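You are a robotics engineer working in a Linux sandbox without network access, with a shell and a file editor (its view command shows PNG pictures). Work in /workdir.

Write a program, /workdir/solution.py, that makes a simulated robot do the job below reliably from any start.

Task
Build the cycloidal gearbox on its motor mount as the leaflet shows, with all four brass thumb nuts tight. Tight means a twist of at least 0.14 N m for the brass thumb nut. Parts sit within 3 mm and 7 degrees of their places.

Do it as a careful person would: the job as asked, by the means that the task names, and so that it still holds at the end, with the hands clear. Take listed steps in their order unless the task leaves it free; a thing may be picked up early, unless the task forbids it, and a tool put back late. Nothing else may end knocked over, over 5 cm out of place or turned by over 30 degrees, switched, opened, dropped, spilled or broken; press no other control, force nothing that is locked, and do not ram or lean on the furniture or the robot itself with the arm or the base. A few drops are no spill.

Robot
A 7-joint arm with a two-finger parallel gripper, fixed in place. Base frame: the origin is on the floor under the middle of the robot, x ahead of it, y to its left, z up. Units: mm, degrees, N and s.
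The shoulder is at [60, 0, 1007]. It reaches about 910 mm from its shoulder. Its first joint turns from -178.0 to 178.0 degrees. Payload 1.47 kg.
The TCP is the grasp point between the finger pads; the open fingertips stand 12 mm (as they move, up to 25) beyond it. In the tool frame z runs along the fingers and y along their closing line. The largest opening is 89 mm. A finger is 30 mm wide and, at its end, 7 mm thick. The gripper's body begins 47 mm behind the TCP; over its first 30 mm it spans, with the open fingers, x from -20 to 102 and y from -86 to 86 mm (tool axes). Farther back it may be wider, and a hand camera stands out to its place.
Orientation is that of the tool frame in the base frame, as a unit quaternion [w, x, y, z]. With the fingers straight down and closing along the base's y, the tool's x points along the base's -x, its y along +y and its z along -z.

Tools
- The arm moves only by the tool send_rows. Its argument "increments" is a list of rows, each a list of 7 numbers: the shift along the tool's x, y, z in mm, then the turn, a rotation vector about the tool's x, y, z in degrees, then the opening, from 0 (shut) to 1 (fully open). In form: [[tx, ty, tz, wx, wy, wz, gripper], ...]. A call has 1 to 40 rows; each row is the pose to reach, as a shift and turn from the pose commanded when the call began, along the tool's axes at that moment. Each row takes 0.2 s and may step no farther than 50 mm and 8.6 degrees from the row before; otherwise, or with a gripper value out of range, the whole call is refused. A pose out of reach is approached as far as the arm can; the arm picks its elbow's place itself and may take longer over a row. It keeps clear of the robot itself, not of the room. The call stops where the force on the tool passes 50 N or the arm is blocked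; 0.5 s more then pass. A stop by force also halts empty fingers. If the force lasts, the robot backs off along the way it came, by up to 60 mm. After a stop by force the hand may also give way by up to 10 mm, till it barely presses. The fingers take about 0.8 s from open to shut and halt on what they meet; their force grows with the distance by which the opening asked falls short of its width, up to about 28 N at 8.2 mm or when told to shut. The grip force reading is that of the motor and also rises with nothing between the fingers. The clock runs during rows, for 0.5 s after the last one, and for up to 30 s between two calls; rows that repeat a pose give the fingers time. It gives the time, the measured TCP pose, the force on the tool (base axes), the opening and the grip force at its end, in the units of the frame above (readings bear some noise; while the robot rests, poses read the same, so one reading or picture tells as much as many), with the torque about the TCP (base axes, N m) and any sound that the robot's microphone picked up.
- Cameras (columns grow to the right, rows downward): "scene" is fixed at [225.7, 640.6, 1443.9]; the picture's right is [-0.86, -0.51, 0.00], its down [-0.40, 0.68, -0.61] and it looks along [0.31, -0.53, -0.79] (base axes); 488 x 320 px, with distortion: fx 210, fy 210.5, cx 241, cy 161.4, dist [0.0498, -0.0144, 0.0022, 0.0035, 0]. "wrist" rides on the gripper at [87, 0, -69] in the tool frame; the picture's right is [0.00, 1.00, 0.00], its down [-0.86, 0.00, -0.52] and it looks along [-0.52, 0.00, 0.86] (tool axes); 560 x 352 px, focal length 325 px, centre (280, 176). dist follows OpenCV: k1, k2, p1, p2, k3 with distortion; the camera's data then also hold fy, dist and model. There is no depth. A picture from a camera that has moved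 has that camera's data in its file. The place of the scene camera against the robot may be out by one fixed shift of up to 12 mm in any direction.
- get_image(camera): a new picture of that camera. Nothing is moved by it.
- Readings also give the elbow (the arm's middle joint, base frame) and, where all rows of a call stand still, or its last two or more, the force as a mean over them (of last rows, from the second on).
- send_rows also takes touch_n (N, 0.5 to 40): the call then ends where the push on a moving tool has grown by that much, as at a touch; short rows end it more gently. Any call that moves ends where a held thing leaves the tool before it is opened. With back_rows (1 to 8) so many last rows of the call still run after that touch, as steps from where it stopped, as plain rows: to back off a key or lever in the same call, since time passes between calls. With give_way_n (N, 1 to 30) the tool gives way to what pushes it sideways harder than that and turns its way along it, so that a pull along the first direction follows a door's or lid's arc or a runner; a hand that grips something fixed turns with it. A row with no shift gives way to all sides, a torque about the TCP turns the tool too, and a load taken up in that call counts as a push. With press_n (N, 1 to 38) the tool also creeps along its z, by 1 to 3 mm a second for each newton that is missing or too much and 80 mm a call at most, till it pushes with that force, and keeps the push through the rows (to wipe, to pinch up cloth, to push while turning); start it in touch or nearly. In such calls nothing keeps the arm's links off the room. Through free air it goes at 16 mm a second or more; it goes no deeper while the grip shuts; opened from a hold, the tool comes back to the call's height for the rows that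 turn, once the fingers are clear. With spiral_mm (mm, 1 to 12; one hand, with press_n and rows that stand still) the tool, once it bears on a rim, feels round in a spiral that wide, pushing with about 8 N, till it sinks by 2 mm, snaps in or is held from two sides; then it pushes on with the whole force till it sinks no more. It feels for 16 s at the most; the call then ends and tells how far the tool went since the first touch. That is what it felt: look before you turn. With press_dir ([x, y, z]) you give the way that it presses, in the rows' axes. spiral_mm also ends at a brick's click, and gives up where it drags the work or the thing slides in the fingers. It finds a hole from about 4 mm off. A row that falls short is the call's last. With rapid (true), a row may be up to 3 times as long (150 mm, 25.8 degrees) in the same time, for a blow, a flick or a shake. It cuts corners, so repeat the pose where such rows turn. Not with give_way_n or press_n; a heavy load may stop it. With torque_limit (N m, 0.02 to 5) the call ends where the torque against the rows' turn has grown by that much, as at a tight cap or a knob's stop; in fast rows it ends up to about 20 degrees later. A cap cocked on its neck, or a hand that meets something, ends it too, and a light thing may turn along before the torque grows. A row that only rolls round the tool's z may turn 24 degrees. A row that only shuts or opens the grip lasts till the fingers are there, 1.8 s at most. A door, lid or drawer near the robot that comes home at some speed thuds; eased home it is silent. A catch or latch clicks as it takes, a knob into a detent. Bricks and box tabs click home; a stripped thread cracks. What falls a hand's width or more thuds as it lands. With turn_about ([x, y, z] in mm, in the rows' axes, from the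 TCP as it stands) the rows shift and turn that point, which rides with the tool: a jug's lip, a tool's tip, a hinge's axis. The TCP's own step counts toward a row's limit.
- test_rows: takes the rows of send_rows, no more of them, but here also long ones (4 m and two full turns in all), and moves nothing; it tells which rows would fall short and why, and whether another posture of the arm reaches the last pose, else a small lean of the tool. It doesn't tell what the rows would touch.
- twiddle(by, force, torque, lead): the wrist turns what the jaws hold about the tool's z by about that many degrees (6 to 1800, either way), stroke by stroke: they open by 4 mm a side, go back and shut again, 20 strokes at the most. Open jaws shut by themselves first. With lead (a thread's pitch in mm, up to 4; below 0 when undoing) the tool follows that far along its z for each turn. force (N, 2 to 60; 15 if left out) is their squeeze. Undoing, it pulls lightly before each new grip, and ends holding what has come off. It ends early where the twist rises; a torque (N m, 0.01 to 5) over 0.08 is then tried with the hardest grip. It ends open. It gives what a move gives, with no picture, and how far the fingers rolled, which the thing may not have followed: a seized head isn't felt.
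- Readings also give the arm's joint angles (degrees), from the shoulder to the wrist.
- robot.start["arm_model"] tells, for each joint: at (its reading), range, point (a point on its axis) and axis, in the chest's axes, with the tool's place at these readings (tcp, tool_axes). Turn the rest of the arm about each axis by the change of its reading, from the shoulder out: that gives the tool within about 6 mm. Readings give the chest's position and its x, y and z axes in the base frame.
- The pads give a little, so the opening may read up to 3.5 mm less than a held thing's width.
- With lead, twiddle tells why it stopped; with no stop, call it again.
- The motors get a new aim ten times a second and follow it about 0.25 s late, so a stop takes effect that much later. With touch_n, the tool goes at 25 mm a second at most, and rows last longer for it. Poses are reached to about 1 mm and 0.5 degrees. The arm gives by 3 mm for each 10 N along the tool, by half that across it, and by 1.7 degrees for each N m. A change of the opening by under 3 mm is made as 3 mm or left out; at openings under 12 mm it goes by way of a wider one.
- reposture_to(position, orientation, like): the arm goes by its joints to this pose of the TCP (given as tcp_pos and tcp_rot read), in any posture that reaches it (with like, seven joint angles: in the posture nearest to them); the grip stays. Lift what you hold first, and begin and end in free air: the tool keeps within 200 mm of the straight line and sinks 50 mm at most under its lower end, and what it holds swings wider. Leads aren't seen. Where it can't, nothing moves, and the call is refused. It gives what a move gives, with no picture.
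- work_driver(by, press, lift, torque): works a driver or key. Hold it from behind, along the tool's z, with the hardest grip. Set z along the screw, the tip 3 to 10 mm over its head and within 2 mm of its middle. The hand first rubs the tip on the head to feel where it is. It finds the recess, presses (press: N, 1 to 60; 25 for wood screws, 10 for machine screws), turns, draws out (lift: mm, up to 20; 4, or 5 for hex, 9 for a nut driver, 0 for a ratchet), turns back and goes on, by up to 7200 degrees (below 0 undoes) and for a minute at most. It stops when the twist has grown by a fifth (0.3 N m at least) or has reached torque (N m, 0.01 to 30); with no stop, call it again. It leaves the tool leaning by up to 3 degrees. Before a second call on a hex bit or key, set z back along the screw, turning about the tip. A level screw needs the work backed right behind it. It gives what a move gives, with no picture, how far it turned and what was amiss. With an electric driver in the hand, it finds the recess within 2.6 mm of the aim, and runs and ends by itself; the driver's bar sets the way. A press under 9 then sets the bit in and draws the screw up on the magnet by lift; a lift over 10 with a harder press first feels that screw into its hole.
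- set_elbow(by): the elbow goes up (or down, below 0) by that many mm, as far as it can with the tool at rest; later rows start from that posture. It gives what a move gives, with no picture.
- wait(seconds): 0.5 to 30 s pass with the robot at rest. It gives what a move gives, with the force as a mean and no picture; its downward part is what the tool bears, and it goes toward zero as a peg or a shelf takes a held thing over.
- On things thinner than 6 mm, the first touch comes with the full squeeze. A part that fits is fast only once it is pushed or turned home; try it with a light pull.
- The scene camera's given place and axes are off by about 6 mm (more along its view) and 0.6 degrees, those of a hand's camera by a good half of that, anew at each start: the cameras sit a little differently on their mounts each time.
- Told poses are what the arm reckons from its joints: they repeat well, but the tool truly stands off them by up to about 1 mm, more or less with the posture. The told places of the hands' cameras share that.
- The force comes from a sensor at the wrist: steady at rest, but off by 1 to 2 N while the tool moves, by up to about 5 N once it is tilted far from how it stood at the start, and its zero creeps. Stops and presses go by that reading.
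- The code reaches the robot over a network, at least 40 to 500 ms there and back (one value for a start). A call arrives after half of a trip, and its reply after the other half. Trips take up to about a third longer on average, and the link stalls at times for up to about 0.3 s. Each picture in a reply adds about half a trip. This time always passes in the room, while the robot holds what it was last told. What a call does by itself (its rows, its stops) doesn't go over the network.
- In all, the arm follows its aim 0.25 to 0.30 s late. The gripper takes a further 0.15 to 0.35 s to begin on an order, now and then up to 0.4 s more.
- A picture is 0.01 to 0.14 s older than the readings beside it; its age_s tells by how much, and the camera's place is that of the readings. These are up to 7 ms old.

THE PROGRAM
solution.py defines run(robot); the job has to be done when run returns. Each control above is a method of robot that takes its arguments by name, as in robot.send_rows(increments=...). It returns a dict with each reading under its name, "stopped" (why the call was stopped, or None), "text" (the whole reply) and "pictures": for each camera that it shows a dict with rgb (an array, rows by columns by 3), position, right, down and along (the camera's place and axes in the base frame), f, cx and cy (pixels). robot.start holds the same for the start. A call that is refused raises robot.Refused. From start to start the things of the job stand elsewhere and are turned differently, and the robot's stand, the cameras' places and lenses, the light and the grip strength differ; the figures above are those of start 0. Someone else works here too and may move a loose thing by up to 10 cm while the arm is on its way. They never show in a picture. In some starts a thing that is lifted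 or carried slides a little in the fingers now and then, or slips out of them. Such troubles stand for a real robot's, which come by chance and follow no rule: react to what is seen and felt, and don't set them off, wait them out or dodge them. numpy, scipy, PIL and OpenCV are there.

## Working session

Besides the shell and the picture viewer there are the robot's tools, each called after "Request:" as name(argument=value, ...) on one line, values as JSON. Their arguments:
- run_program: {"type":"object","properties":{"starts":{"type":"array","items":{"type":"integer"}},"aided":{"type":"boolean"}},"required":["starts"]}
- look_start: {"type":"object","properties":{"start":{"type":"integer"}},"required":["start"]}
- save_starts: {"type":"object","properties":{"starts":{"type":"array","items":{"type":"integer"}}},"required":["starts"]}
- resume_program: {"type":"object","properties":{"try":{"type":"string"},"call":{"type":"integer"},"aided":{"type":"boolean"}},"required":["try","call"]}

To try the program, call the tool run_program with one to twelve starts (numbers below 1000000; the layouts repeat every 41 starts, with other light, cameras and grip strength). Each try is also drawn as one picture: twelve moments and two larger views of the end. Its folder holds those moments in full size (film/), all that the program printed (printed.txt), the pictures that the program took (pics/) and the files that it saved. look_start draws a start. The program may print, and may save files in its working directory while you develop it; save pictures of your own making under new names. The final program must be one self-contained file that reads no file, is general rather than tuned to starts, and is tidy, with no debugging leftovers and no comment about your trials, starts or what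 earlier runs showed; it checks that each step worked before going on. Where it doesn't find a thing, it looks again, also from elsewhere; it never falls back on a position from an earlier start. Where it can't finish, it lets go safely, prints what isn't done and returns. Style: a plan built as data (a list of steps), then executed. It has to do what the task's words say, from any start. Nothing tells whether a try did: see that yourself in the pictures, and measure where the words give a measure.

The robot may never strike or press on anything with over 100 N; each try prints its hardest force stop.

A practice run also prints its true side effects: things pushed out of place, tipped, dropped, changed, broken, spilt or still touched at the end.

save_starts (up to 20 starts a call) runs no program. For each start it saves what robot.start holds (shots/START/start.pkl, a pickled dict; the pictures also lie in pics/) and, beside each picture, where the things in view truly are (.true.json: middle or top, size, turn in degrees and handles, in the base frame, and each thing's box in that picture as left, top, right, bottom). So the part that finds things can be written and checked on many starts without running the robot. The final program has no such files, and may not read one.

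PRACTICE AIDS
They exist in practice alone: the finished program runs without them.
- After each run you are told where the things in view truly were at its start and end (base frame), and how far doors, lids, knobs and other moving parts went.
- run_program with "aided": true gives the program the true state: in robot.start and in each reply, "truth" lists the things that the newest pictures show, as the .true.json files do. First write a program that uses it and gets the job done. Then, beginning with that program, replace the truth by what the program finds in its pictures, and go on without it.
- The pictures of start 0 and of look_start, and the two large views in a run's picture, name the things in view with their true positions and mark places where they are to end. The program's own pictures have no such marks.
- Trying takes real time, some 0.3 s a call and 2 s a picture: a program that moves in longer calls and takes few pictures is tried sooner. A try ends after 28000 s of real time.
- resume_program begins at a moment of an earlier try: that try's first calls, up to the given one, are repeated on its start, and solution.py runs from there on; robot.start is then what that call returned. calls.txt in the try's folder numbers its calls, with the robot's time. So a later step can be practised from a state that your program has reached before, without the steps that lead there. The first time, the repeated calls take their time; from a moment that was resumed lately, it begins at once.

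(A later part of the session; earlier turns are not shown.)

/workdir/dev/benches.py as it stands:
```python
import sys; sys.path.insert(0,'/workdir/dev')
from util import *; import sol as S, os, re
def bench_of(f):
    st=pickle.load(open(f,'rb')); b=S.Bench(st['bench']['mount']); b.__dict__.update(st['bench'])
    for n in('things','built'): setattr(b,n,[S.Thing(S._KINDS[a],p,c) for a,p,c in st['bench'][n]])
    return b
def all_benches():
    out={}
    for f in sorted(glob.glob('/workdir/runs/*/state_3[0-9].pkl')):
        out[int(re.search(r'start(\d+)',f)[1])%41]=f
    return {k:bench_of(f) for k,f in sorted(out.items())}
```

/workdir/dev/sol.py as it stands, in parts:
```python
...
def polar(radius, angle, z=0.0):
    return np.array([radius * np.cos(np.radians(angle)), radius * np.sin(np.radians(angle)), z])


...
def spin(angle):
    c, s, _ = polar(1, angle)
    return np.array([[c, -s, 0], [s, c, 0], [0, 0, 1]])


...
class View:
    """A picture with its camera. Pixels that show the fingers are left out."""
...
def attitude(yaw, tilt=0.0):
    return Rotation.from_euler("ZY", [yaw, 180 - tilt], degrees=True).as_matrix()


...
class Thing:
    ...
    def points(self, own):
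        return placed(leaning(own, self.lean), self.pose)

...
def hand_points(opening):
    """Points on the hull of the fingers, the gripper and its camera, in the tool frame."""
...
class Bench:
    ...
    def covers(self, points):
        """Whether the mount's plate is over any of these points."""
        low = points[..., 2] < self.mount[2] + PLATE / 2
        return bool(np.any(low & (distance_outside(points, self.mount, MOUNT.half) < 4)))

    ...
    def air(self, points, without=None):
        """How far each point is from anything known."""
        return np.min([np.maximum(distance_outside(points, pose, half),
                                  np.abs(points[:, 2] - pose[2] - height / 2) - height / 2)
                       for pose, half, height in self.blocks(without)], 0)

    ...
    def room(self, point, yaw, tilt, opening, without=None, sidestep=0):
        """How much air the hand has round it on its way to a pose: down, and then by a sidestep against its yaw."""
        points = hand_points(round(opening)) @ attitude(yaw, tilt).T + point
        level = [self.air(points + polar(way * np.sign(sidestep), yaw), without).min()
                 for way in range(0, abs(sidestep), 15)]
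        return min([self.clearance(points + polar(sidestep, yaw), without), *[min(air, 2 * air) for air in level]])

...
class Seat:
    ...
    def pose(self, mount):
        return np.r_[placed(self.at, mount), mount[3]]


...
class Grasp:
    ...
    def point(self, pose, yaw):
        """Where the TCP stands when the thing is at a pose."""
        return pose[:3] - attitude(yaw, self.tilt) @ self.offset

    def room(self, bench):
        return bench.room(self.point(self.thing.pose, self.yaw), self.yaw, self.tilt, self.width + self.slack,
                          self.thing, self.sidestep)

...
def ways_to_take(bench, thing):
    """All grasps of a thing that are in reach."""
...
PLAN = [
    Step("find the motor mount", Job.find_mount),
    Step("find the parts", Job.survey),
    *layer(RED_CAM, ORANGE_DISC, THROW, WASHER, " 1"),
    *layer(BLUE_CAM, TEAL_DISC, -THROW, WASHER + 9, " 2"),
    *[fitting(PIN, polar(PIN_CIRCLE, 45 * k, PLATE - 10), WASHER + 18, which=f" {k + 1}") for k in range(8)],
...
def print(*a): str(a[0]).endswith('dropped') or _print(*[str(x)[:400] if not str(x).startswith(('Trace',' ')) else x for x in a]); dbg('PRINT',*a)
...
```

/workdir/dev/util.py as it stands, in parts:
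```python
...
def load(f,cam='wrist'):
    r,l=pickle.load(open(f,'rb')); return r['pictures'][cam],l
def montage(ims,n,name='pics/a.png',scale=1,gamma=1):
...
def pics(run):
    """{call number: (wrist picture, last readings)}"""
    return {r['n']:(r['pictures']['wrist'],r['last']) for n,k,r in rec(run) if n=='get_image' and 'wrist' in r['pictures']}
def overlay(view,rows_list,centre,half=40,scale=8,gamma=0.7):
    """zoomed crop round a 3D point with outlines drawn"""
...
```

Request:
run_program(starts=[67,71,72,73,74,75,76,77])

```text
start 67: the program ran to its end; ended at 2408 s after 529 calls; force stops 0; side effects: none; picture: runs/047_start67/film.png
truly, at the start (base frame, mm): red cam middle [600.0, 383.0, 744.0], turned -173.0 degrees; bronze bush middle [445.0, 172.0, 744.0], turned -139.0 degrees; orange lobed disc middle [546.0, 235.0, 744.0], turned -102.0 degrees; blue cam middle [420.0, 343.0, 744.0], turned 71.0 degrees; bronze bush middle [458.0, 86.0, 744.0], turned -180.0 degrees; teal lobed disc middle [371.0, 144.0, 744.0], turned -7.0 degrees; steel ring pin middle [184.0, 613.0, 768.0], turned -16.0 degrees; steel ring pin middle [213.0, 604.0, 768.0], turned -16.0 degrees; steel ring pin middle [242.0, 596.0, 768.0], turned -16.0 degrees; steel ring pin middle [271.0, 588.0, 768.0], turned -16.0 degrees; steel ring pin middle [193.0, 643.0, 768.0], turned -16.0 degrees; steel ring pin middle [222.0, 635.0, 768.0], turned -16.0 degrees; steel ring pin middle [251.0, 627.0, 768.0], turned -16.0 degrees; steel ring pin middle [280.0, 619.0, 768.0], turned -16.0 degrees; dark output flange middle [369.0, 571.0, 766.0], turned -53.0 degrees; square gearbox cover middle [225.0, 334.0, 752.0], turned 47.0 degrees
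truly, at the end (base frame, mm): steel ring pin middle [344.0, 383.0, 813.0], turned -90.0 degrees; steel ring pin middle [322.0, 392.0, 813.0], turned -86.0 degrees; steel ring pin middle [312.0, 415.0, 813.0], turned 82.0 degrees; steel ring pin middle [322.0, 438.0, 813.0], turned 36.0 degrees; steel ring pin middle [344.0, 447.0, 813.0], turned -90.0 degrees; steel ring pin middle [367.0, 438.0, 813.0], turned -87.0 degrees; steel ring pin middle [377.0, 415.0, 813.0], turned 81.0 degrees; steel ring pin middle [367.0, 392.0, 813.0], turned 36.0 degrees; dark output flange middle [344.0, 415.0, 830.0], turned -46.0 degrees; square gearbox cover middle [345.0, 415.0, 840.0], turned 45.0 degrees; brass thumb nut middle [344.0, 359.0, 845.0], turned 109.0 degrees; brass thumb nut middle [344.0, 472.0, 845.0], turned -148.0 degrees; brass thumb nut middle [288.0, 415.0, 845.0], turned -23.0 degrees; brass thumb nut middle [401.0, 415.0, 845.0], turned -40.0 degrees; wooden pin block middle [232.0, 616.0, 750.0], turned -16.0 degrees; gearbox leaflet middle [628.0, 553.0, 873.0], turned -42.0 degrees
fit orange disc: the hand met something on its way to the orange disc
The gearbox is built and its four thumb nuts are tight.
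real s 2410 cpu 64

start 71: the program ran to its end; ended at 2511 s after 569 calls; force stops 0; side effects: none; picture: runs/047_start71/film.png
truly, at the start (base frame, mm): red cam middle [701.0, 34.0, 744.0], turned 141.0 degrees; bronze bush middle [455.0, 188.0, 744.0], turned -14.0 degrees; orange lobed disc middle [675.0, 209.0, 744.0], turned 107.0 degrees; blue cam middle [652.0, 331.0, 744.0], turned -131.0 degrees; bronze bush middle [631.0, 50.0, 744.0], turned 146.0 degrees; teal lobed disc middle [806.0, 246.0, 744.0], turned 59.0 degrees; steel ring pin middle [457.0, 562.0, 768.0], turned -63.0 degrees; steel ring pin middle [471.0, 536.0, 768.0], turned -63.0 degrees; steel ring pin middle [485.0, 509.0, 768.0], turned -63.0 degrees; steel ring pin middle [498.0, 482.0, 768.0], turned -63.0 degrees; steel ring pin middle [486.0, 577.0, 768.0], turned -63.0 degrees; steel ring pin middle [499.0, 550.0, 768.0], turned -63.0 degrees; steel ring pin middle [513.0, 524.0, 768.0], turned -63.0 degrees; steel ring pin middle [527.0, 497.0, 768.0], turned -63.0 degrees; dark output flange middle [721.0, 351.0, 766.0], turned 128.0 degrees; square gearbox cover middle [381.0, 340.0, 752.0], turned -33.0 degrees
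truly, at the end (base frame, mm): steel ring pin middle [556.0, 312.0, 813.0], turned -115.0 degrees; steel ring pin middle [534.0, 322.0, 813.0], turned -84.0 degrees; steel ring pin middle [579.0, 367.0, 813.0], turned -80.0 degrees; steel ring pin middle [588.0, 344.0, 813.0], turned -80.0 degrees; steel ring pin middle [579.0, 322.0, 813.0], turned -125.0 degrees; dark output flange middle [557.0, 344.0, 830.0], turned 161.0 degrees; square gearbox cover middle [557.0, 344.0, 840.0], turned -44.0 degrees; brass thumb nut middle [556.0, 401.0, 845.0], turned -84.0 degrees; brass thumb nut middle [500.0, 344.0, 845.0], turned -125.0 degrees; brass thumb nut middle [556.0, 288.0, 845.0], turned -41.0 degrees; brass thumb nut middle [613.0, 344.0, 845.0], turned 50.0 degrees; wooden pin block middle [491.0, 530.0, 750.0], turned -63.0 degrees; gearbox leaflet middle [825.0, 500.0, 873.0], turned -54.0 degrees; black relay middle [905.0, 64.0, 757.0], turned 47.0 degrees
fit orange disc: the fingers hold nothing
The gearbox is built and its four thumb nuts are tight.
real s 2578 cpu 68

start 72: the program ran to its end; ended at 2282 s after 523 calls; force stops 0; side effects: none; picture: runs/047_start72/film.png
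truly, at the start (base frame, mm): red cam middle [609.0, 112.0, 744.0], turned -8.0 degrees; bronze bush middle [662.0, -101.0, 744.0], turned 41.0 degrees; orange lobed disc middle [377.0, 52.0, 744.0], turned -153.0 degrees; blue cam middle [367.0, -104.0, 744.0], turned 93.0 degrees; bronze bush middle [649.0, -296.0, 744.0], turned 11.0 degrees; teal lobed disc middle [478.0, -228.0, 744.0], turned -138.0 degrees; steel ring pin middle [599.0, 307.0, 768.0], turned -71.0 degrees; steel ring pin middle [609.0, 279.0, 768.0], turned -71.0 degrees; steel ring pin middle [619.0, 251.0, 768.0], turned -71.0 degrees; steel ring pin middle [629.0, 222.0, 768.0], turned -71.0 degrees; steel ring pin middle [629.0, 318.0, 768.0], turned -71.0 degrees; steel ring pin middle [639.0, 290.0, 768.0], turned -71.0 degrees; steel ring pin middle [649.0, 261.0, 768.0], turned -71.0 degrees; steel ring pin middle [659.0, 233.0, 768.0], turned -71.0 degrees; dark output flange middle [609.0, -194.0, 766.0], turned -5.0 degrees; square gearbox cover middle [416.0, 302.0, 752.0], turned -164.0 degrees
truly, at the end (base frame, mm): steel ring pin middle [514.0, 27.0, 813.0], turned -144.0 degrees; steel ring pin middle [505.0, 50.0, 813.0], turned -135.0 degrees; steel ring pin middle [514.0, 72.0, 813.0], turned -129.0 degrees; steel ring pin middle [560.0, 73.0, 813.0], turned -144.0 degrees; steel ring pin middle [569.0, 50.0, 813.0], turned -126.0 degrees; steel ring pin middle [560.0, 27.0, 813.0], turned -127.0 degrees; steel ring pin middle [537.0, 18.0, 813.0], turned -172.0 degrees; dark output flange middle [537.0, 50.0, 830.0], turned 12.0 degrees; square gearbox cover middle [538.0, 50.0, 840.0], turned 180.0 degrees; brass thumb nut middle [577.0, 90.0, 845.0], turned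 -149.0 degrees; brass thumb nut middle [497.0, 10.0, 845.0], turned 106.0 degrees; brass thumb nut middle [497.0, 90.0, 845.0], turned 132.0 degrees; brass thumb nut middle [577.0, 10.0, 845.0], turned -53.0 degrees; gearbox leaflet middle [805.0, 20.0, 873.0], turned -91.0 degrees; wooden pin block middle [629.0, 270.0, 750.0], turned -71.0 degrees
The gearbox is built and its four thumb nuts are tight.
real s 2475 cpu 66

start 73: the program ran to its end; ended at 2560 s after 728 calls; force stops 0; side effects: none; picture: runs/047_start73/film.png
truly, at the start (base frame, mm): red cam middle [334.0, 32.0, 744.0], turned 84.0 degrees; bronze bush middle [432.0, -211.0, 744.0], turned 3.0 degrees; orange lobed disc middle [363.0, -353.0, 744.0], turned -172.0 degrees; bronze bush middle [610.0, -323.0, 744.0], turned 118.0 degrees; teal lobed disc middle [598.0, -229.0, 744.0], turned -88.0 degrees; steel ring pin middle [551.0, 55.0, 768.0], turned -88.0 degrees; steel ring pin middle [552.0, 25.0, 768.0], turned -88.0 degrees; steel ring pin middle [553.0, -5.0, 768.0], turned -88.0 degrees; steel ring pin middle [554.0, -35.0, 768.0], turned -88.0 degrees; steel ring pin middle [583.0, 56.0, 768.0], turned -88.0 degrees; steel ring pin middle [584.0, 26.0, 768.0], turned -88.0 degrees; steel ring pin middle [585.0, -4.0, 768.0], turned -88.0 degrees; steel ring pin middle [586.0, -34.0, 768.0], turned -88.0 degrees; dark output flange middle [604.0, -129.0, 766.0], turned 49.0 degrees; square gearbox cover middle [395.0, 165.0, 752.0], turned 171.0 degrees; brass thumb nut middle [376.0, 73.0, 747.0], turned 26.0 degrees
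truly, at the end (base frame, mm): steel ring pin middle [464.0, -122.0, 813.0], turned -135.0 degrees; steel ring pin middle [455.0, -100.0, 813.0], turned -127.0 degrees; steel ring pin middle [464.0, -77.0, 813.0], turned -113.0 degrees; steel ring pin middle [487.0, -68.0, 813.0], turned -152.0 degrees; steel ring pin middle [510.0, -77.0, 813.0], turned -135.0 degrees; steel ring pin middle [519.0, -100.0, 813.0], turned -126.0 degrees; steel ring pin middle [510.0, -122.0, 813.0], turned 35.0 degrees; steel ring pin middle [487.0, -132.0, 813.0], turned -10.0 degrees; dark output flange middle [487.0, -100.0, 830.0], turned 65.0 degrees; square gearbox cover middle [487.0, -100.0, 840.0], turned 90.0 degrees; brass thumb nut middle [447.0, -60.0, 845.0], turned -8.0 degrees; brass thumb nut middle [527.0, -140.0, 845.0], turned -43.0 degrees; brass thumb nut middle [447.0, -140.0, 845.0], turned -38.0 degrees; brass thumb nut middle [527.0, -60.0, 845.0], turned -12.0 degrees; wooden pin block middle [568.0, 10.0, 750.0], turned -88.0 degrees; gearbox leaflet middle [769.0, -109.0, 873.0], turned -90.0 degrees
fit red cam: the red cam stays 23 mm over its seat
fit blue cam: the fingers hold nothing
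fit bronze bush 2: the fingers hold nothing
screw on thumb nut 1: the twist on the thumb nut did not rise to 0.14 N m
screw on thumb nut 3: the fingers hold nothing
The gearbox is built and its four thumb nuts are tight.
real s 2404 cpu 80

start 74: the program ran to its end; ended at 1977 s after 778 calls; force stops 0; side effects: none; picture: runs/047_start74/film.png
truly, at the start (base frame, mm): red cam middle [399.0, 270.0, 744.0], turned -51.0 degrees; bronze bush middle [605.0, 106.0, 744.0], turned 162.0 degrees; orange lobed disc middle [458.0, 192.0, 744.0], turned -128.0 degrees; blue cam middle [797.0, 193.0, 744.0], turned -163.0 degrees; bronze bush middle [407.0, 340.0, 744.0], turned -62.0 degrees; teal lobed disc middle [695.0, 184.0, 744.0], turned 82.0 degrees; steel ring pin middle [516.0, 569.0, 768.0], turned -69.0 degrees; steel ring pin middle [527.0, 541.0, 768.0], turned -69.0 degrees; steel ring pin middle [538.0, 513.0, 768.0], turned -69.0 degrees; steel ring pin middle [548.0, 484.0, 768.0], turned -69.0 degrees; steel ring pin middle [546.0, 580.0, 768.0], turned -69.0 degrees; steel ring pin middle [557.0, 552.0, 768.0], turned -69.0 degrees; steel ring pin middle [567.0, 524.0, 768.0], turned -69.0 degrees; steel ring pin middle [578.0, 496.0, 768.0], turned -69.0 degrees; dark output flange middle [540.0, 230.0, 766.0], turned 57.0 degrees; square gearbox cover middle [373.0, 437.0, 752.0], turned 147.0 degrees
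truly, at the end (base frame, mm): orange lobed disc middle [523.0, 380.0, 806.0], turned -98.0 degrees; blue cam middle [520.0, 381.0, 815.0], turned -46.0 degrees; bronze bush middle [520.0, 381.0, 815.0], turned -93.0 degrees; teal lobed disc middle [521.0, 381.0, 815.0], turned 134.0 degrees; steel ring pin middle [471.0, 412.0, 749.0], turned -37.0 degrees; steel ring pin middle [489.0, 380.0, 813.0], turned -81.0 degrees; steel ring pin middle [498.0, 402.0, 813.0], turned -127.0 degrees; steel ring pin middle [521.0, 412.0, 813.0], turned -172.0 degrees; steel ring pin middle [276.0, 520.0, 763.0], turned -23.0 degrees; steel ring pin middle [544.0, 403.0, 813.0], turned -180.0 degrees; steel ring pin middle [553.0, 380.0, 813.0], turned 0.0 degrees; steel ring pin middle [544.0, 357.0, 813.0], turned -35.0 degrees; dark output flange middle [540.0, 230.0, 766.0], turned 57.0 degrees; square gearbox cover middle [373.0, 437.0, 752.0], turned 147.0 degrees; brass thumb nut middle [419.0, 566.0, 747.0], turned -171.0 degrees; brass thumb nut middle [614.0, 456.0, 747.0], turned -172.0 degrees
fit ring pin 7: the fingers hold nothing
fit ring pin 7: the hand cannot get at the ring pin
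fit ring pin 7: the hand cannot get at the ring pin
fit ring pin 7: the hand cannot get at the ring pin
fit ring pin 7: the hand cannot get at the ring pin
fit ring pin 7: the hand cannot get at the ring pin
fit ring pin 7: the hand cannot get at the ring pin
fit ring pin 7: the hand cannot get at the ring pin
fit ring pin 7: the hand cannot get at the ring pin
fit ring pin 7: the hand cannot get at the ring pin
Not done: fit ring pin 7; fit ring pin 8; fit output flange; fit cover; screw on thumb nut 1; screw on thumb nut 2; screw on thumb nut 3; screw on thumb nut 4
real s 1910 cpu 472

start 75: the program ran to its end; ended at 2321 s after 545 calls; force stops 0; side effects: none; picture: runs/047_start75/film.png
truly, at the start (base frame, mm): red cam middle [716.0, 48.0, 744.0], turned 64.0 degrees; bronze bush middle [712.0, 318.0, 744.0], turned -93.0 degrees; orange lobed disc middle [417.0, 361.0, 744.0], turned -42.0 degrees; blue cam middle [573.0, 88.0, 744.0], turned 43.0 degrees; bronze bush middle [573.0, 14.0, 744.0], turned -80.0 degrees; teal lobed disc middle [630.0, 154.0, 744.0], turned 25.0 degrees; steel ring pin middle [329.0, 500.0, 768.0], turned -48.0 degrees; steel ring pin middle [353.0, 521.0, 768.0], turned -48.0 degrees; steel ring pin middle [373.0, 499.0, 768.0], turned -48.0 degrees; steel ring pin middle [393.0, 477.0, 768.0], turned -48.0 degrees; dark output flange middle [743.0, 233.0, 766.0], turned 103.0 degrees; square gearbox cover middle [328.0, 271.0, 752.0], turned 28.0 degrees; brass thumb nut middle [440.0, 237.0, 747.0], turned 164.0 degrees; brass thumb nut middle [555.0, 406.0, 747.0], turned 175.0 degrees; brass thumb nut middle [371.0, 175.0, 747.0], turned 62.0 degrees; brass thumb nut middle [257.0,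 452.0, 747.0], turned -2.0 degrees
truly, at the end (base frame, mm): steel ring pin middle [521.0, 277.0, 813.0], turned -110.0 degrees; steel ring pin middle [498.0, 286.0, 813.0], turned -88.0 degrees; steel ring pin middle [489.0, 309.0, 813.0], turned -80.0 degrees; steel ring pin middle [499.0, 332.0, 813.0], turned -128.0 degrees; steel ring pin middle [521.0, 341.0, 813.0], turned -98.0 degrees; steel ring pin middle [544.0, 332.0, 813.0], turned -87.0 degrees; steel ring pin middle [553.0, 309.0, 813.0], turned -87.0 degrees; steel ring pin middle [544.0, 286.0, 813.0], turned -130.0 degrees; dark output flange middle [521.0, 309.0, 830.0], turned 112.0 degrees; square gearbox cover middle [521.0, 309.0, 840.0], turned 45.0 degrees; brass thumb nut middle [521.0, 366.0, 845.0], turned 119.0 degrees; brass thumb nut middle [578.0, 309.0, 845.0], turned 143.0 degrees; brass thumb nut middle [521.0, 252.0, 845.0], turned 47.0 degrees; brass thumb nut middle [465.0, 309.0, 845.0], turned -49.0 degrees; wooden pin block middle [371.0, 477.0, 750.0], turned -48.0 degrees; gearbox leaflet middle [710.0, 554.0, 873.0], turned -53.0 degrees
The gearbox is built and its four thumb nuts are tight.
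real s 2348 cpu 64

start 76: the program ran to its end; ended at 2242 s after 526 calls; force stops 0; side effects: none; picture: runs/047_start76/film.png
truly, at the start (base frame, mm): bronze bush middle [453.0, -193.0, 744.0], turned 49.0 degrees; orange lobed disc middle [584.0, -27.0, 744.0], turned -180.0 degrees; bronze bush middle [600.0, -110.0, 744.0], turned -35.0 degrees; teal lobed disc middle [472.0, -300.0, 744.0], turned 173.0 degrees; steel ring pin middle [507.0, 194.0, 768.0], turned -81.0 degrees; steel ring pin middle [512.0, 164.0, 768.0], turned -81.0 degrees; steel ring pin middle [516.0, 135.0, 768.0], turned -81.0 degrees; steel ring pin middle [521.0, 105.0, 768.0], turned -81.0 degrees; steel ring pin middle [538.0, 199.0, 768.0], turned -81.0 degrees; steel ring pin middle [543.0, 169.0, 768.0], turned -81.0 degrees; steel ring pin middle [548.0, 140.0, 768.0], turned -81.0 degrees; steel ring pin middle [552.0, 110.0, 768.0], turned -81.0 degrees; dark output flange middle [598.0, -262.0, 766.0], turned 58.0 degrees; square gearbox cover middle [393.0, 205.0, 752.0], turned 11.0 degrees; brass thumb nut middle [540.0, 256.0, 747.0], turned -111.0 degrees; brass thumb nut middle [434.0, 53.0, 747.0], turned 26.0 degrees
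truly, at the end (base frame, mm): steel ring pin middle [464.0, -72.0, 813.0], turned -140.0 degrees; steel ring pin middle [455.0, -50.0, 813.0], turned -125.0 degrees; steel ring pin middle [464.0, -27.0, 813.0], turned -125.0 degrees; steel ring pin middle [510.0, -27.0, 813.0], turned -145.0 degrees; steel ring pin middle [519.0, -50.0, 813.0], turned -136.0 degrees; steel ring pin middle [510.0, -73.0, 813.0], turned -125.0 degrees; steel ring pin middle [487.0, -82.0, 813.0], turned -171.0 degrees; dark output flange middle [487.0, -50.0, 830.0], turned 115.0 degrees; square gearbox cover middle [487.0, -50.0, 840.0], turned 0.0 degrees; brass thumb nut middle [447.0, -10.0, 845.0], turned 163.0 degrees; brass thumb nut middle [527.0, -90.0, 845.0], turned -76.0 degrees; brass thumb nut middle [447.0, -90.0, 845.0], turned -91.0 degrees; brass thumb nut middle [527.0, -10.0, 845.0], turned -74.0 degrees; wooden pin block middle [530.0, 152.0, 750.0], turned -81.0 degrees; gearbox leaflet middle [763.0, 28.0, 873.0], turned -95.0 degrees
fit ring pin 5: the fingers hold nothing
The gearbox is built and its four thumb nuts are tight.
real s 2423 cpu 79

start 77: the program ran to its end; ended at 2710 s after 537 calls; force stops 0; side effects: none; picture: runs/047_start77/film.png
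truly, at the start (base frame, mm): red cam middle [709.0, 54.0, 744.0], turned -140.0 degrees; bronze bush middle [607.0, 151.0, 744.0], turned -25.0 degrees; orange lobed disc middle [420.0, 243.0, 744.0], turned 80.0 degrees; blue cam middle [535.0, 147.0, 744.0], turned 137.0 degrees; bronze bush middle [560.0, 105.0, 744.0], turned -33.0 degrees; teal lobed disc middle [606.0, 14.0, 744.0], turned 21.0 degrees; dark output flange middle [659.0, 304.0, 766.0], turned 172.0 degrees; square gearbox cover middle [371.0, 390.0, 752.0], turned 53.0 degrees; brass thumb nut middle [471.0, 190.0, 747.0], turned -34.0 degrees; brass thumb nut middle [620.0, 216.0, 747.0], turned 171.0 degrees
truly, at the end (base frame, mm): steel ring pin middle [521.0, 277.0, 813.0], turned -111.0 degrees; steel ring pin middle [499.0, 286.0, 813.0], turned -80.0 degrees; steel ring pin middle [489.0, 309.0, 813.0], turned -80.0 degrees; steel ring pin middle [498.0, 332.0, 813.0], turned -126.0 degrees; steel ring pin middle [553.0, 309.0, 813.0], turned -80.0 degrees; steel ring pin middle [544.0, 286.0, 813.0], turned -125.0 degrees; dark output flange middle [521.0, 309.0, 830.0], turned 162.0 degrees; square gearbox cover middle [521.0, 309.0, 840.0], turned 45.0 degrees; brass thumb nut middle [465.0, 309.0, 845.0], turned 124.0 degrees; brass thumb nut middle [521.0, 252.0, 845.0], turned -21.0 degrees; brass thumb nut middle [578.0, 309.0, 845.0], turned 164.0 degrees; brass thumb nut middle [521.0, 366.0, 845.0], turned -149.0 degrees; wooden pin block middle [474.0, 488.0, 750.0], turned -56.0 degrees; gearbox leaflet middle [791.0, 462.0, 873.0], turned -34.0 degrees; black relay middle [870.0, 28.0, 757.0], turned 47.0 degrees
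fit red cam: the fingers hold nothing
The gearbox is built and its four thumb nuts are tight.
real s 2788 cpu 65
```

```bash
cd /workdir; grep lens runs/047_start74/log.txt; sed -n '/--- step 14/,$p' runs/047_start74/log.txt | grep -v "^   #" | cut -c1-170 | head -34; sed -n '/--- step 14/,$p' runs/047_start74/log.txt | grep -B9 -m1 "hold nothing" | cut -c1-170; python3 - <<'EOF'
import sys; sys.path.insert(0,'dev')
from util import *
import sol as S
P=pics('047_start74'); ns=sorted(P)[-4:]
ims=[overlay(S.View(P[n][0]),[],[475,408,760],half=70,scale=4,gamma=0.8) for n in ns]
montage(ims,2)
EOF
```

```text
@24 lens [-3.96 -3.25 -3.17  0.2   0.27  0.06  0.44  0.16] mount [520.58 380.12 740.18 314.99] 0.61
@354 --- step 14 fit ring pin 7
@354 search [('pin ra', 0.0, 546, 532, 750, 1.0)]
@357 look 0.89
@357 A Up [546.69 532.93 740.18 110.95]
@357 take [515.66 569.24 745.18 110.95] roll -0.38 tilt -5 0.0 True room 16.5 22 [-2.88  0.   57.75] 0
@366 PRINT fit ring pin 7: the fingers hold nothing
@372 felt nothing
@372 search [('pin ra', 0.0, 546, 532, 750, 1.0)]
@375 look 0.89
@375 A Up [546.54 532.95 740.18 110.91]
@390 search [('ring p', 0, 276, 520, 763, 1.0), ('ring p', 90, 471, 413, 748, 0.81)]
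@405 standing 0.0 None 0
@405 lying 0.87 [471.19 412.99 748.99] 54.0 90
@405 PRINT fit ring pin 7: the hand cannot get at the ring pin
@405 search [('pin ra', 0.0, 546, 532, 750, 1.0)]
@408 look 0.9
@408 A Up [546.79 533.31 740.18 110.96]
@408 search [('ring p', 0, 276, 520, 763, 1.0), ('ring p', 90, 471, 412, 748, 1.0)]
@423 standing 0.0 None 0
@423 lying 0.91 [470.64 412.49 748.93] 54.0 90
@423 PRINT fit ring pin 7: the hand cannot get at the ring pin
@423 search [('pin ra', 0.0, 546, 533, 750, 1.0)]
@426 look 0.9
@426 A Up [546.5  533.56 740.18 110.95]
@426 search [('ring p', 0, 276, 520, 763, 1.0), ('ring p', 90, 470, 412, 748, 0.88)]
@441 standing 0.0 None 0
@441 lying 0.89 [470.17 413.01 749.87] 54.0 90
@441 PRINT fit ring pin 7: the hand cannot get at the ring pin
@441 search [('pin ra', 0.0, 546, 533, 750, 1.0)]
@444 look 0.89
@444 A Up [546.79 533.01 740.18 110.96]
@444 search [('ring p', 0, 276, 520, 763, 1.0), ('ring p', 90, 470, 413, 749, 0.76)]
@462 standing 0.0 None 0
@462 lying 0.89 [470.67 413.68 749.59] 54.0 90
   #358 send t806.8 [501.3, 552.6, 949.8] F[0.0, -0.4, 0.1] Mz0.01 w88.3 j3=1.0 j7=1.3  
   #359 send t809.3 [514.6, 567.5, 863.2] F[0.1, -0.5, 0.1] Mz0.02 w21.9 j3=1.4 j7=0.7  
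   #360 send t812.7 [514.6, 568.0, 802.9] F[-0.1, -0.5, 0.1] Mz0.01 w21.9 j3=1.5 j7=0.8 {'touch_n': 4} 
   #361 send t814.4 [514.3, 567.7, 802.7] F[-0.2, -0.4, 0.0] Mz0.01 w8.1 j3=1.5 j7=0.8  
   #362 send t816.1 [514.1, 567.9, 822.4] F[0.1, -0.4, -0.3] Mz0.01 w8.1 j3=1.6 j7=0.8 {'touch_n': 15} 
   #363 send t817.7 [514.2, 567.6, 839.4] F[0.2, 0.0, 0.3] Mz0.01 w8.1 j3=1.6 j7=0.8  
   #364 send t820.2 [507.6, 479.9, 847.1] F[0.1, -0.3, -0.1] Mz0.02 w8.1 j3=8.8 j7=-42.2  
   #365 send t822.1 [507.2, 480.7, 919.5] F[0.1, -0.3, -0.1] Mz0.01 w8.1 j3=9.5 j7=-42.0  
   #366 send t824.1 [503.4, 420.1, 919.9] F[0.2, 0.0, 0.1] Mz0.02 w0.0 j3=9.8 j7=-46.8  row 5: the held thing left the tool
@366 PRINT fit ring pin 7: the fingers hold nothing
```

View /workdir/pics/a.png

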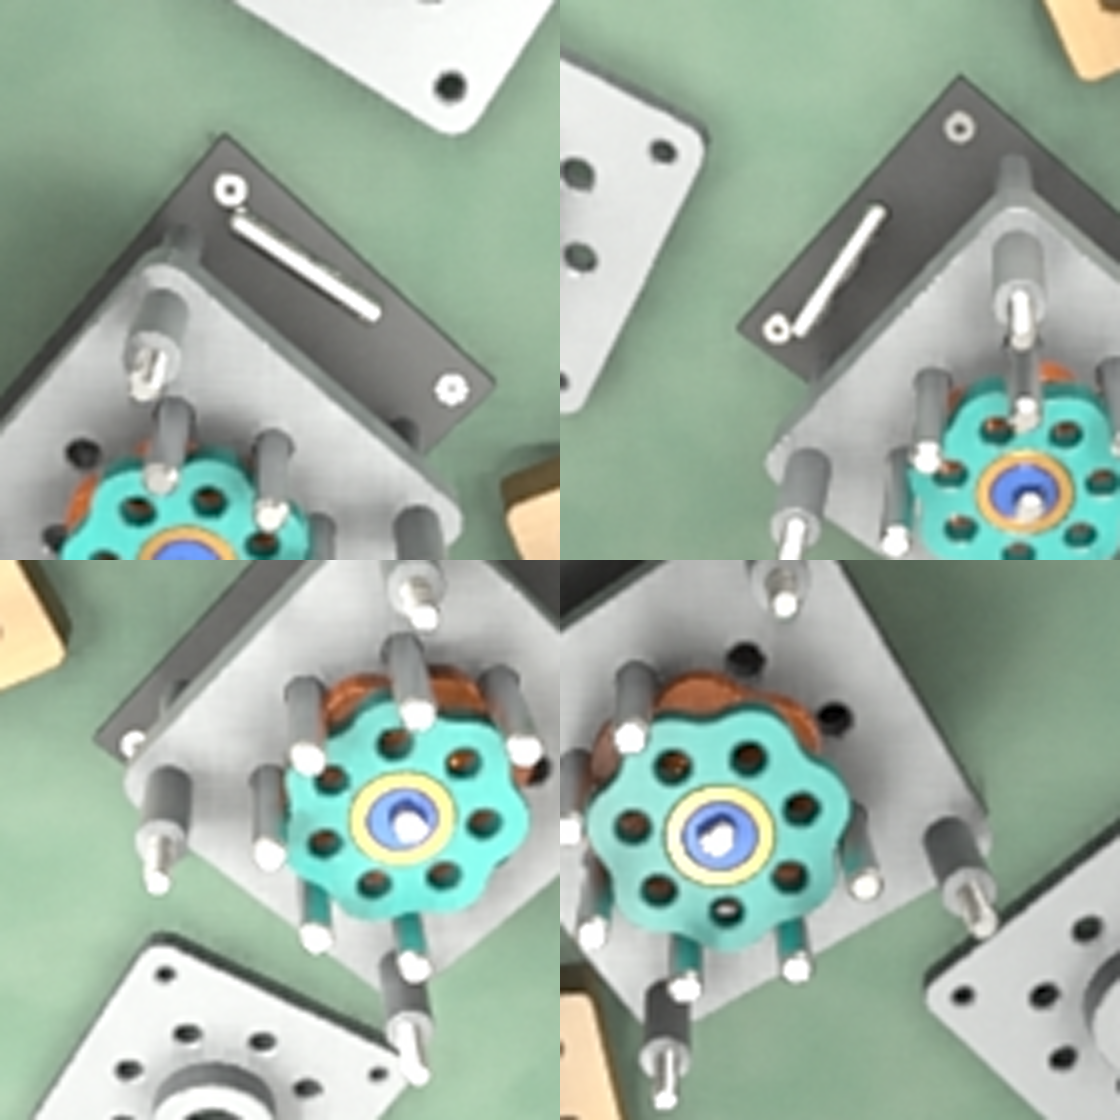

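```bash
cd /workdir && ls runs/047_start74/*.pkl; cat > dev/p74.py <<'EOF'
import sys; sys.path.insert(0,'/workdir/dev')
from benches import *
b=bench_of(sorted(glob.glob('/workdir/runs/047_start74/state_*.pkl'))[0])
seats=[(s.arguments[0][-1] if isinstance(s.arguments[0],list) else s.arguments[0]) for s in S.PLAN[2:]]
b.things=[t for t in b.things if t.kind in (S.RACK,S.COVER,S.NUT,S.FLANGE)]; b.racked=[]
for s in seats[:12]: b.built.append(S.Thing(s.kind,s.pose(b.mount)))
def pin(mid,yaw): return S.Thing(S.PIN,np.r_[np.array(mid,float)-S.polar(23,yaw),yaw],1,False,90)
if __name__=='__main__':
    t=pin([471,412.7,749.1],54)
    print((t.points(np.array([[0,0,0],[0,0,46.]]))-b.mount[:3])@S.spin(b.mount[3]), b.covers(t.points(t.kind.hull)))
    G=sorted(((g.room(b),i,g) for i,g in enumerate(S.ways_to_take(b,t))),reverse=True)
    for r,i,g in G[:12]:
        pts=S.hand_points(round(g.width+g.slack))@S.attitude(g.yaw,g.tilt).T+g.point(t.pose,g.yaw)
        a=b.air(pts,t); k=a.argmin()
        print(round(r,1),g.yaw,g.tilt,g.width,g.slack,g.sidestep,a[k].round(1),((pts[k]-b.mount[:3])@S.spin(b.mount[3])).round(),S.hand_points(round(g.width+g.slack))[k].round())
EOF
python3 dev/p74.py; echo; sed -n '/--- step 18/,/--- step 19/p' runs/047_start73/log.txt | cut -c1-140 | tail -42
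```

```text
runs/047_start74/rec.pkl
runs/047_start74/state_37.pkl
[[-54.498 -34.74    8.918]
 [-61.699  10.693   8.918]] True
-6.8 144.0 -40 46 7 60 -3.4 [-40. -43.  37.] [15. 33.  8.]
-7.8 234.0 0 8.0 7 60 -3.9 [-44. -46.  56.] [-10.   8. -25.]
-8.0 234.0 0 8.0 7 -60 -3.9 [-33.  -8.  56.] [-20.  26. -25.]
-8.2 144.0 -50 46 7 60 -4.1 [-38. -40.  24.] [ 8. 30. 22.]
-8.4 234.0 0 8.0 14 60 -4.2 [-41. -41.   6.] [ 0. 12. 25.]
-8.4 234.0 0 8.0 14 -60 -3.9 [-30.  -7.  56.] [-20.  29. -25.]
-8.6 324.0 -30 46 7 -60 -4.3 [-41.  39.  58.] [-10.  48. -34.]
-8.8 324.0 0 46 14 -60 -4.4 [-38. -40.   9.] [-15. -31.  21.]
-8.8 144.0 0 46 14 60 -4.4 [-38. -40.   9.] [15. 31. 21.]
-8.9 144.0 -30 46 7 60 -4.5 [-42. -40.  14.] [ 0. 30. 22.]
-8.9 234.0 -45 8.0 14 60 -4.4 [-42. -40.  39.] [ 0. 12. -7.]
-8.9 234.0 -45 8.0 14 60 -4.4 [-42. -40.  48.] [  0.  12. -19.]

   #509 twid t1116.8 [527.0, -140.9, 873.7] F[0.7, -0.2, 0.1] Mz-0.01 w0.0 j3=-6.8 j7=-17.6 {'by': 1800, 'lead': 1.0, 'torque': 0.14} the ja
   #510 twid t1119.1 [527.0, -140.9, 873.7] F[0.8, -0.3, -0.1] Mz0.0 w0.0 j3=-6.8 j7=-17.6 {'by': 1800, 'lead': 1.0, 'torque': 0.14} the jaw
   #511 send t1120.6 [527.0, -140.9, 873.7] F[0.9, -0.1, -0.1] Mz-0.01 w29.9 j3=-6.8 j7=-17.6  
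   #512 send t1122.6 [527.1, -140.6, 934.1] F[0.5, 0.2, -0.3] Mz-0.01 w29.9 j3=-6.9 j7=-17.0  
@512 PRINT screw on thumb nut 1: the twist on the thumb nut did not rise to 0.14 N m
   #513 send t1124.2 [527.1, -140.6, 928.1] F[0.6, -0.2, 0.0] Mz0.0 w9.9 j3=-6.9 j7=-17.0  
   #514 send t1126.8 [526.9, -140.8, 881.6] F[0.6, -0.3, -0.1] Mz0.0 w9.9 j3=-6.8 j7=-17.5 {'touch_n': 3} 
   #515 send t1128.8 [527.1, -140.7, 873.0] F[1.0, -0.1, 0.0] Mz0.0 w9.9 j3=-6.8 j7=-17.6 {'touch_n': 2} 
   #516 send t1130.4 [527.4, -140.8, 927.6] F[0.9, -0.1, -0.5] Mz-0.01 w9.9 j3=-6.9 j7=-17.0  
@516 felt nothing
@516 search [('thumb ', 0.0, 384, -141, 747, 0.84), ('thumb ', 0.0, 376, 72, 747, 0.84), ('thumb ', 0.0, 371, -85, 747, 0.84)]
   #517 send t1132.0 [527.4, -140.4, 949.4] F[0.4, -0.1, 0.0] Mz-0.02 w86.9 j3=-6.9 j7=-16.8  
   #518 send t1135.3 [456.4, -141.3, 950.0] F[0.8, 0.1, 0.1] Mz0.0 w88.9 j3=-7.0 j7=66.8  
   #519 send t1139.5 [384.7, -141.7, 949.9] F[0.8, -0.1, -0.1] Mz-0.01 w88.9 j3=0.2 j7=145.9  
@520 look 0.89
@520 A Up [ 384.22 -140.83  740.48    0.  ]
@520 take [ 384.22 -140.83  740.48    0.  ] roll -136.52 tilt 0 0.0 True room 11.47 34 [ 0.    0.   28.59] 0
   #521 send t1142.6 [384.0, -140.6, 829.5] F[0.9, -0.2, -0.3] Mz-0.01 w34.3 j3=-0.5 j7=136.8  
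   #522 send t1145.9 [384.0, -140.8, 768.9] F[0.5, -0.4, 0.0] Mz-0.01 w34.3 j3=-0.8 j7=136.1 {'touch_n': 4} 
   #523 send t1147.5 [384.1, -140.7, 769.1] F[0.4, -0.2, 0.2] Mz-0.01 w20.0 j3=-0.8 j7=136.1  
   #524 send t1149.0 [384.6, -140.6, 789.0] F[0.7, -0.2, -0.3] Mz-0.01 w20.0 j3=-0.9 j7=136.3 {'touch_n': 15} 
   #525 send t1151.1 [384.5, -140.4, 901.3] F[0.7, -0.1, -0.5] Mz-0.01 w20.0 j3=-0.6 j7=137.4  
   #526 send t1156.5 [527.2, -140.1, 900.7] F[0.5, 0.5, -0.5] Mz-0.01 w20.0 j3=-4.0 j7=-16.9  
   #527 send t1158.0 [527.2, -140.4, 887.2] F[0.6, -0.3, -0.1] Mz-0.01 w20.0 j3=-4.1 j7=-16.9  
   #528 send t1159.6 [527.3, -140.0, 883.9] F[0.6, -0.1, -0.5] Mz0.0 w20.0 j3=-4.0 j7=-16.9  
   #529 send t1161.5 [527.4, -139.8, 873.7] F[0.6, 0.1, 0.3] Mz0.0 w20.0 j3=-4.0 j7=-16.8 {'touch_n': 5.5} row 6: TOUCH
@529 offer [-0.04  0.52  6.4 ]
   #530 twid t1224.4 [527.8, -139.7, 870.4] F[1.1, -0.8, -0.4] Mz-0.01 w30.8 j3=-22.3 j7=160.9 {'by': 1800, 'lead': 1.0, 'torque': 0.14} 
   #531 twid t1285.1 [527.0, -140.0, 868.2] F[0.9, 0.2, -0.2] Mz-0.01 w30.4 j3=-66.0 j7=175.3 {'by': 1800, 'lead': 1.0, 'torque': 0.14} 
   #532 twid t1309.4 [527.1, -140.0, 867.7] F[0.9, 0.2, -0.2] Mz-0.01 w29.7 j3=-43.9 j7=101.8 {'by': 1800, 'lead': 1.0, 'torque': 0.14} the 
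   #533 twid t1373.4 [527.6, -140.6, 867.7] F[1.4, 0.3, 0.0] Mz-0.01 w29.7 j3=-56.6 j7=175.1 {'by': 1800, 'lead': 0.05, 'torque': 0.3} 
   #534 twid t1437.0 [527.0, -140.0, 866.8] F[0.7, -0.1, 0.0] Mz-0.02 w30.8 j3=-30.3 j7=120.9 {'by': 1800, 'lead': 0.05, 'torque': 0.3} 
   #535 twid t1499.9 [527.3, -140.5, 866.3] F[0.7, 0.3, -0.1] Mz-0.02 w29.7 j3=-19.5 j7=4.2 {'by': 1800, 'lead': 0.05, 'torque': 0.3} 
   #536 twid t1559.3 [526.6, -140.8, 866.4] F[0.9, 0.5, 0.1] Mz-0.01 w29.7 j3=-35.9 j7=124.2 {'by': 1800, 'lead': 0.05, 'torque': 0.3} 
   #537 send t1560.3 [526.6, -140.8, 866.5] F[0.8, 0.4, 0.0] Mz-0.01 w29.7 j3=-35.9 j7=124.2  
   #538 send t1562.3 [526.2, -140.9, 926.5] F[0.8, 0.5, 0.0] Mz0.0 w29.7 j3=-37.2 j7=128.8  
   #539 send t1563.9 [527.2, -141.0, 927.4] F[0.6, 0.3, -0.2] Mz0.0 w9.2 j3=-37.2 j7=128.8  
   #540 send t1566.5 [527.5, -140.7, 882.7] F[0.9, 0.3, 0.2] Mz0.0 w9.2 j3=-36.2 j7=126.9 {'touch_n': 3} 
   #541 send t1568.4 [527.7, -140.8, 877.5] F[0.3, 0.2, 0.7] Mz0.0 w9.2 j3=-36.0 j7=126.5 {'touch_n': 2} row 6: TOUCH
@541 felt -0.14
   #542 send t1569.6 [527.3, -140.5, 927.9] F[1.0, 0.1, 0.0] Mz0.0 w9.2 j3=-36.7 j7=128.8  
@542 --- step 19 screw on thumb nut 2
```

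```bash
cd /workdir && grep lens runs/047_start73/log.txt; sed -n '/--- step 2 /,/--- step 3/p' runs/047_start73/log.txt | grep -v "^   #" | cut -c1-140; echo; grep -B10 -A0 "met something" runs/047_start67/log.txt | cut -c1-170; sed -n '/met something/,/--- step 5/p' runs/047_start67/log.txt | grep -v "^   #" | cut -c1-140
```

```text
@24 lens [ 2.16  2.65 -7.7   0.08  0.19 -0.11  0.11 -0.25] mount [ 487.43 -100.53  740.48  269.98] 0.53
@37 --- step 2 fit red cam
@37 search [('red ca', 0.0, 334, 31, 744, 0.77)]
@39 look 0.81
@39 A Up [333.65  30.97 740.48  73.74]
@39 take [333.65  30.97 740.48  73.74] roll 67.28 tilt 0 0.0 True room 26.54 30 [ 0.    0.   27.59] 0
@51 offer [ 0.28 -0.15 23.3 ]
@53 pressed [-0.52  0.25 22.6 ]
@54 spiral [-1.23  1.61 22.8 ]
@55 spiral [-0.12  0.85 22.2 ]
@57 pressed [-0.02  0.85 22.2 ]
@58 spiral [-1.85  0.71 23.3 ]
@58 PRINT fit red cam: the red cam stays 23 mm over its seat
@63 set down [ 499.42 -268.84  739.98  -31.69] [-0.21 -0.42 -0.02] roll 0.0 0.0 [-25.1, 26.2, -6.6, 118.4, 5.7, 35.4, -3.9]
@66 search [('red ca', 0, 499, -268, 744, 1.0)]
@66 search [('red ca', 0, 499, -268, 744, 1.0)]
@69 look 0.81
@69 A Up [ 500.35 -269.54  740.    342.47]
@69 take [ 500.35 -269.54  740.    342.47] roll 43.94 tilt 0 0.0 True room 37.34 30 [ 0.   -0.   27.59] 0
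@79 offer [ 0.24  0.01 22.32]
@81 pressed [-0.06  0.31 21.82]
@82 spiral [-0.65  0.71 -0.68]
@87 felt -0.11
@88 --- step 3 fit bronze bush 1

   #83 send t199.4 [346.2, 414.3, 886.4] F[-0.5, 0.1, 0.0] Mz0.01 w19.6 j3=7.1 j7=11.6  
@83 --- step 4 fit orange disc
@83 search [('orange', 0.0, 547, 234, 744, 0.88)]
   #84 send t201.1 [346.4, 414.3, 949.6] F[-0.5, 0.0, -0.2] Mz0.0 w88.8 j3=7.6 j7=10.5  
   #85 send t204.4 [548.4, 235.1, 951.2] F[-0.5, 0.5, -0.1] Mz0.01 w88.8 j3=-4.3 j7=-13.6  
@86 look 0.9
@86 A Up [546.76 233.91 740.18   0.32]
@86 take [546.76 233.91 740.18   0.32] roll 13.23 tilt 0 0.0 True room 47.81 70.6 [ 0.   0.  24.1] 0
   #87 send t207.5 [546.5, 233.1, 824.1] F[-0.4, 0.3, 0.1] Mz0.01 w70.7 j3=-3.3 j7=-14.3  
   #88 send t211.1 [547.6, 234.0, 767.2] F[-0.6, -0.1, 0.9] Mz0.02 w71.0 j3=-4.6 j7=-15.6 {'touch_n': 4} row 4: TOUCH
@88 PRINT fit orange disc: the hand met something on its way to the orange disc
@88 PRINT fit orange disc: the hand met something on its way to the orange disc
@89 search [('orange', 0.0, 546, 233, 744, 1.0)]
@94 search [('orange', 0.0, 494, 234, 744, 0.87)]
@96 look 0.9
@96 A Up [494.99 235.54 740.18  50.26]
@96 take [494.99 235.54 740.18  50.26] roll 8.97 tilt 0 0.0 True room 41.47 70.6 [ 0.  -0.  24.1] 0
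@105 in hand 0.75 [ 0.26 -1.68  0.31 -0.35]
@107 offer [-0.67  0.27  0.1 ]
@108 nudge [-1.63  0.36  0.2 ] [1.98 0.56 0.  ]
@114 felt 0.16
@115 --- step 5 fit blue cam
```

```bash
cd /workdir && sed -n '/--- step 18/,/--- step 19/p' runs/047_start73/log.txt | cut -c1-240 | sed -n '8,21p'; sed -n '/--- step 20/,$p' runs/047_start73/log.txt | grep -v "^   #" | cut -c1-170; python3 - <<'EOF'
import pickle,glob,numpy as np
for d in sorted(glob.glob('runs/047_*')):
    L=pickle.load(open(d+'/rec.pkl','rb'))
    ff=max(r.get('finger_force',0) for n,k,r in L)
    print(d[5:],ff,' '.join(('|' if k['torque']<0.2 and r['stopped'] else '')+f"{r['fingers rolled']:.0f}"+{'':'','the t':'!','it tu':'s'+(r['stopped'] or '')[-8:-4],'the j':'J'}.get((r['stopped'] or '')[:5],r['stopped']) for n,k,r in L if n=='twiddle'))
    print('    j3',max([abs(r['joint angles'][2]) for n,k,r in L if n=='twiddle'],default=0),'elbow z',min([r['elbow'][2] for n,k,r in L if n=='twiddle'],default=0),'z',min([r['tcp_pos'][2] for n,k,r in L if n=='twiddle'],default=0))
EOF
```

```text
   #495 send t1069.2 [349.4, -254.1, 829.0] F[0.8, -0.2, -0.2] Mz0.0 w33.7 j3=-19.1 j7=-0.2  
   #496 send t1072.5 [350.7, -254.5, 769.3] F[0.8, -0.7, -0.1] Mz-0.01 w33.7 j3=-17.9 j7=-5.8 {'touch_n': 4} 
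   #497 send t1073.8 [350.8, -254.6, 769.3] F[0.8, -0.6, -0.2] Mz-0.01 w20.0 j3=-18.0 j7=-5.8  
   #498 send t1075.4 [350.3, -254.6, 789.4] F[0.7, -0.2, -0.6] Mz-0.01 w20.0 j3=-18.8 j7=-3.7 {'touch_n': 15} 
   #499 send t1077.9 [423.8, -208.1, 867.7] F[0.8, -0.3, 0.0] Mz-0.01 w20.0 j3=-13.1 j7=-29.3  
   #500 send t1079.3 [423.0, -207.9, 899.4] F[0.9, -0.3, -0.7] Mz-0.01 w20.0 j3=-13.2 j7=-29.1  
   #501 send t1082.1 [528.4, -140.4, 899.5] F[0.8, -0.1, -0.3] Mz-0.01 w20.0 j3=-6.7 j7=-17.8  
   #502 send t1083.7 [527.8, -140.3, 887.2] F[0.9, -0.1, -0.5] Mz0.0 w20.0 j3=-6.7 j7=-18.3  
   #503 send t1085.2 [527.7, -141.1, 884.0] F[1.0, -0.1, -0.5] Mz0.0 w20.0 j3=-6.8 j7=-17.5  
   #504 send t1087.1 [528.2, -139.9, 873.8] F[1.6, -0.1, -2.8] Mz0.01 w20.0 j3=-6.7 j7=-17.3 {'touch_n': 5.5} row 6: TOUCH
@504 offer [0.33 0.47 6.3 ]
   #505 twid t1107.6 [527.0, -140.9, 873.7] F[0.7, -0.2, 0.0] Mz-0.01 w0.0 j3=-6.8 j7=-17.6 {'by': 1800, 'lead': 1.0, 'torque': 0.14} the grip shut on nothing
   #506 twid t1109.9 [527.0, -140.9, 873.7] F[0.8, -0.2, 0.0] Mz-0.02 w0.0 j3=-6.8 j7=-17.6 {'by': 1800, 'lead': 1.0, 'torque': 0.14} the jaws are shut, and hold nothing
   #507 twid t1112.2 [527.0, -140.9, 873.7] F[0.7, -0.2, 0.0] Mz0.0 w0.0 j3=-6.8 j7=-17.6 {'by': 1800, 'lead': 1.0, 'torque': 0.14} the jaws are shut, and hold nothing
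@567 --- step 20 screw on thumb nut 3
@567 search [('thumb ', 0.0, 371, -85, 747, 0.84)]
@570 look 0.89
@570 A Up [371.02 -85.46 740.48   0.  ]
@570 take [371.02 -85.46 740.48   0.  ] roll -124.64 tilt 0 0.0 True room 13.16 34 [ 0.    0.   28.59] 0
@576 PRINT screw on thumb nut 3: the fingers hold nothing
@582 felt nothing
@585 search [('thumb ', 0.0, 399, -82, 747, 0.84), ('thumb ', 0.0, 570, -207, 747, 0.81)]
@600 standing 0.84 [399.66 -81.73 740.13   0.  ] -0.36
@606 look 0.87
@606 A Up [399.52 -81.6  740.48  -0.  ]
@606 take [399.52 -81.6  740.48  -0.  ] roll -156.49 tilt 0 0.0 True room 1.82 34 [ 0.    0.   28.59] 0
@616 offer [-0.46  0.36  6.  ]
@625 felt -0.04
@626 --- step 21 screw on thumb nut 4
@626 search [('thumb ', 0.0, 570, -207, 747, 0.81)]
@642 standing 0.83 [ 570.62 -207.88  737.73   -0.  ] -2.76
@642 take [ 570.62 -207.88  754.48   -0.  ] roll -7.68 tilt 0 -70.0 False room 29.82 34.0 [-12.     0.    12.39] 0
@652 set down [ 559.24 -257.98  754.84  233.36] [-0.19 -0.24  0.73] roll 80.0 -70.0 [-65.2, 54.0, 18.8, 93.0, 54.8, 72.3, -140.3]
@655 search [('thumb ', 0, 563, -252, 747, 1.0)]
@671 standing 0.0 None 0
@671 lying 1.0 [ 558.96 -254.76  751.27] 54.0 90
@671 take [ 554.85 -260.43  751.27   54.  ] roll 80.24 tilt 0 -70.0 False room 43.51 34.0 [-15.     0.    19.09] 0
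@682 set down [ 562.17 -254.03  742.83   53.76] [0.33 0.49 0.55] roll 80.0 -70.0 [-80.9, 61.8, 39.4, 94.5, 36.2, 61.3, -131.7]
@685 search [('thumb ', 0, 563, -252, 747, 1.0)]
@704 standing 0.84 [ 563.11 -254.37  740.61   -0.  ] 0.13
@707 look 0.86
@707 A Up [ 563.06 -254.31  740.48    0.  ]
@707 take [ 563.06 -254.31  740.48    0.  ] roll -3.18 tilt 0 0.0 True room 46.76 34 [ 0.    0.   28.59] 0
@717 offer [0.27 0.68 6.2 ]
@727 felt -0.24
@728 PRINT The gearbox is built and its four thumb nuts are tight.
047_start67 25.8 1060 890 |207! 212s0.22 152s0.28 152s0.23 585 1040 890 |233! 423s0.23 452s0.29 456 478 1050 1070 |41! 1090 480 960 608 1050 890 |233! 714!
    j3 31.9 elbow z 1252.9 z 863.3
047_start71 24.7 1080 900 |183! 375! 1070 900 |206! 725s0.25 940 900 398! 1080 900 |172! 1060 419 544s0.24 1010 1100 880 |206! 1130 676 514 168s0.27
    j3 45.2 elbow z 1189.0 z 863.1
047_start72 28.7 1060 900 |206! 886 501! 1040 900 |258! 870 527 275! 1050 900 |206! 611! 1050 900 |206! 1100 479 966 180!
    j3 21.9 elbow z 1271.9 z 863.8
047_start73 28.9 |180the grip shut on nothing |0J |0J |0J |0J |0J 1080 930 |132! 800 478 538 726 1060 900 |205! 178! 1060 900 |205! 97! 1070 900 |182! 880 248!
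    j3 66.0 elbow z 1266.2 z 863.7
047_start74 28.7 
    j3 0 elbow z 0 z 0
047_start75 28.8 1100 1060 |11! 900 676 1000 219! 1070 1070 |11! 163! 1070 1080 |208! 911 553! 1080 900 |208! 930 202!
    j3 25.6 elbow z 1223.8 z 861.8
047_start76 28.7 1070 900 |206! 575s0.22 528! 1060 900 |207! 789 337! 1060 890 |217! 1100 900 471 853s0.28 1060 1090 |10! 870 235!
    j3 17.2 elbow z 1287.9 z 863.6
047_start77 28.9 1090 910 |210! 780 970 656 780 1070 890 |207! 930 72s0.23 781 702 1090 880 |207! 782 788! 1080 900 |173! 249s0.26 705 739 960
    j3 31.4 elbow z 1223.1 z 863.8
```

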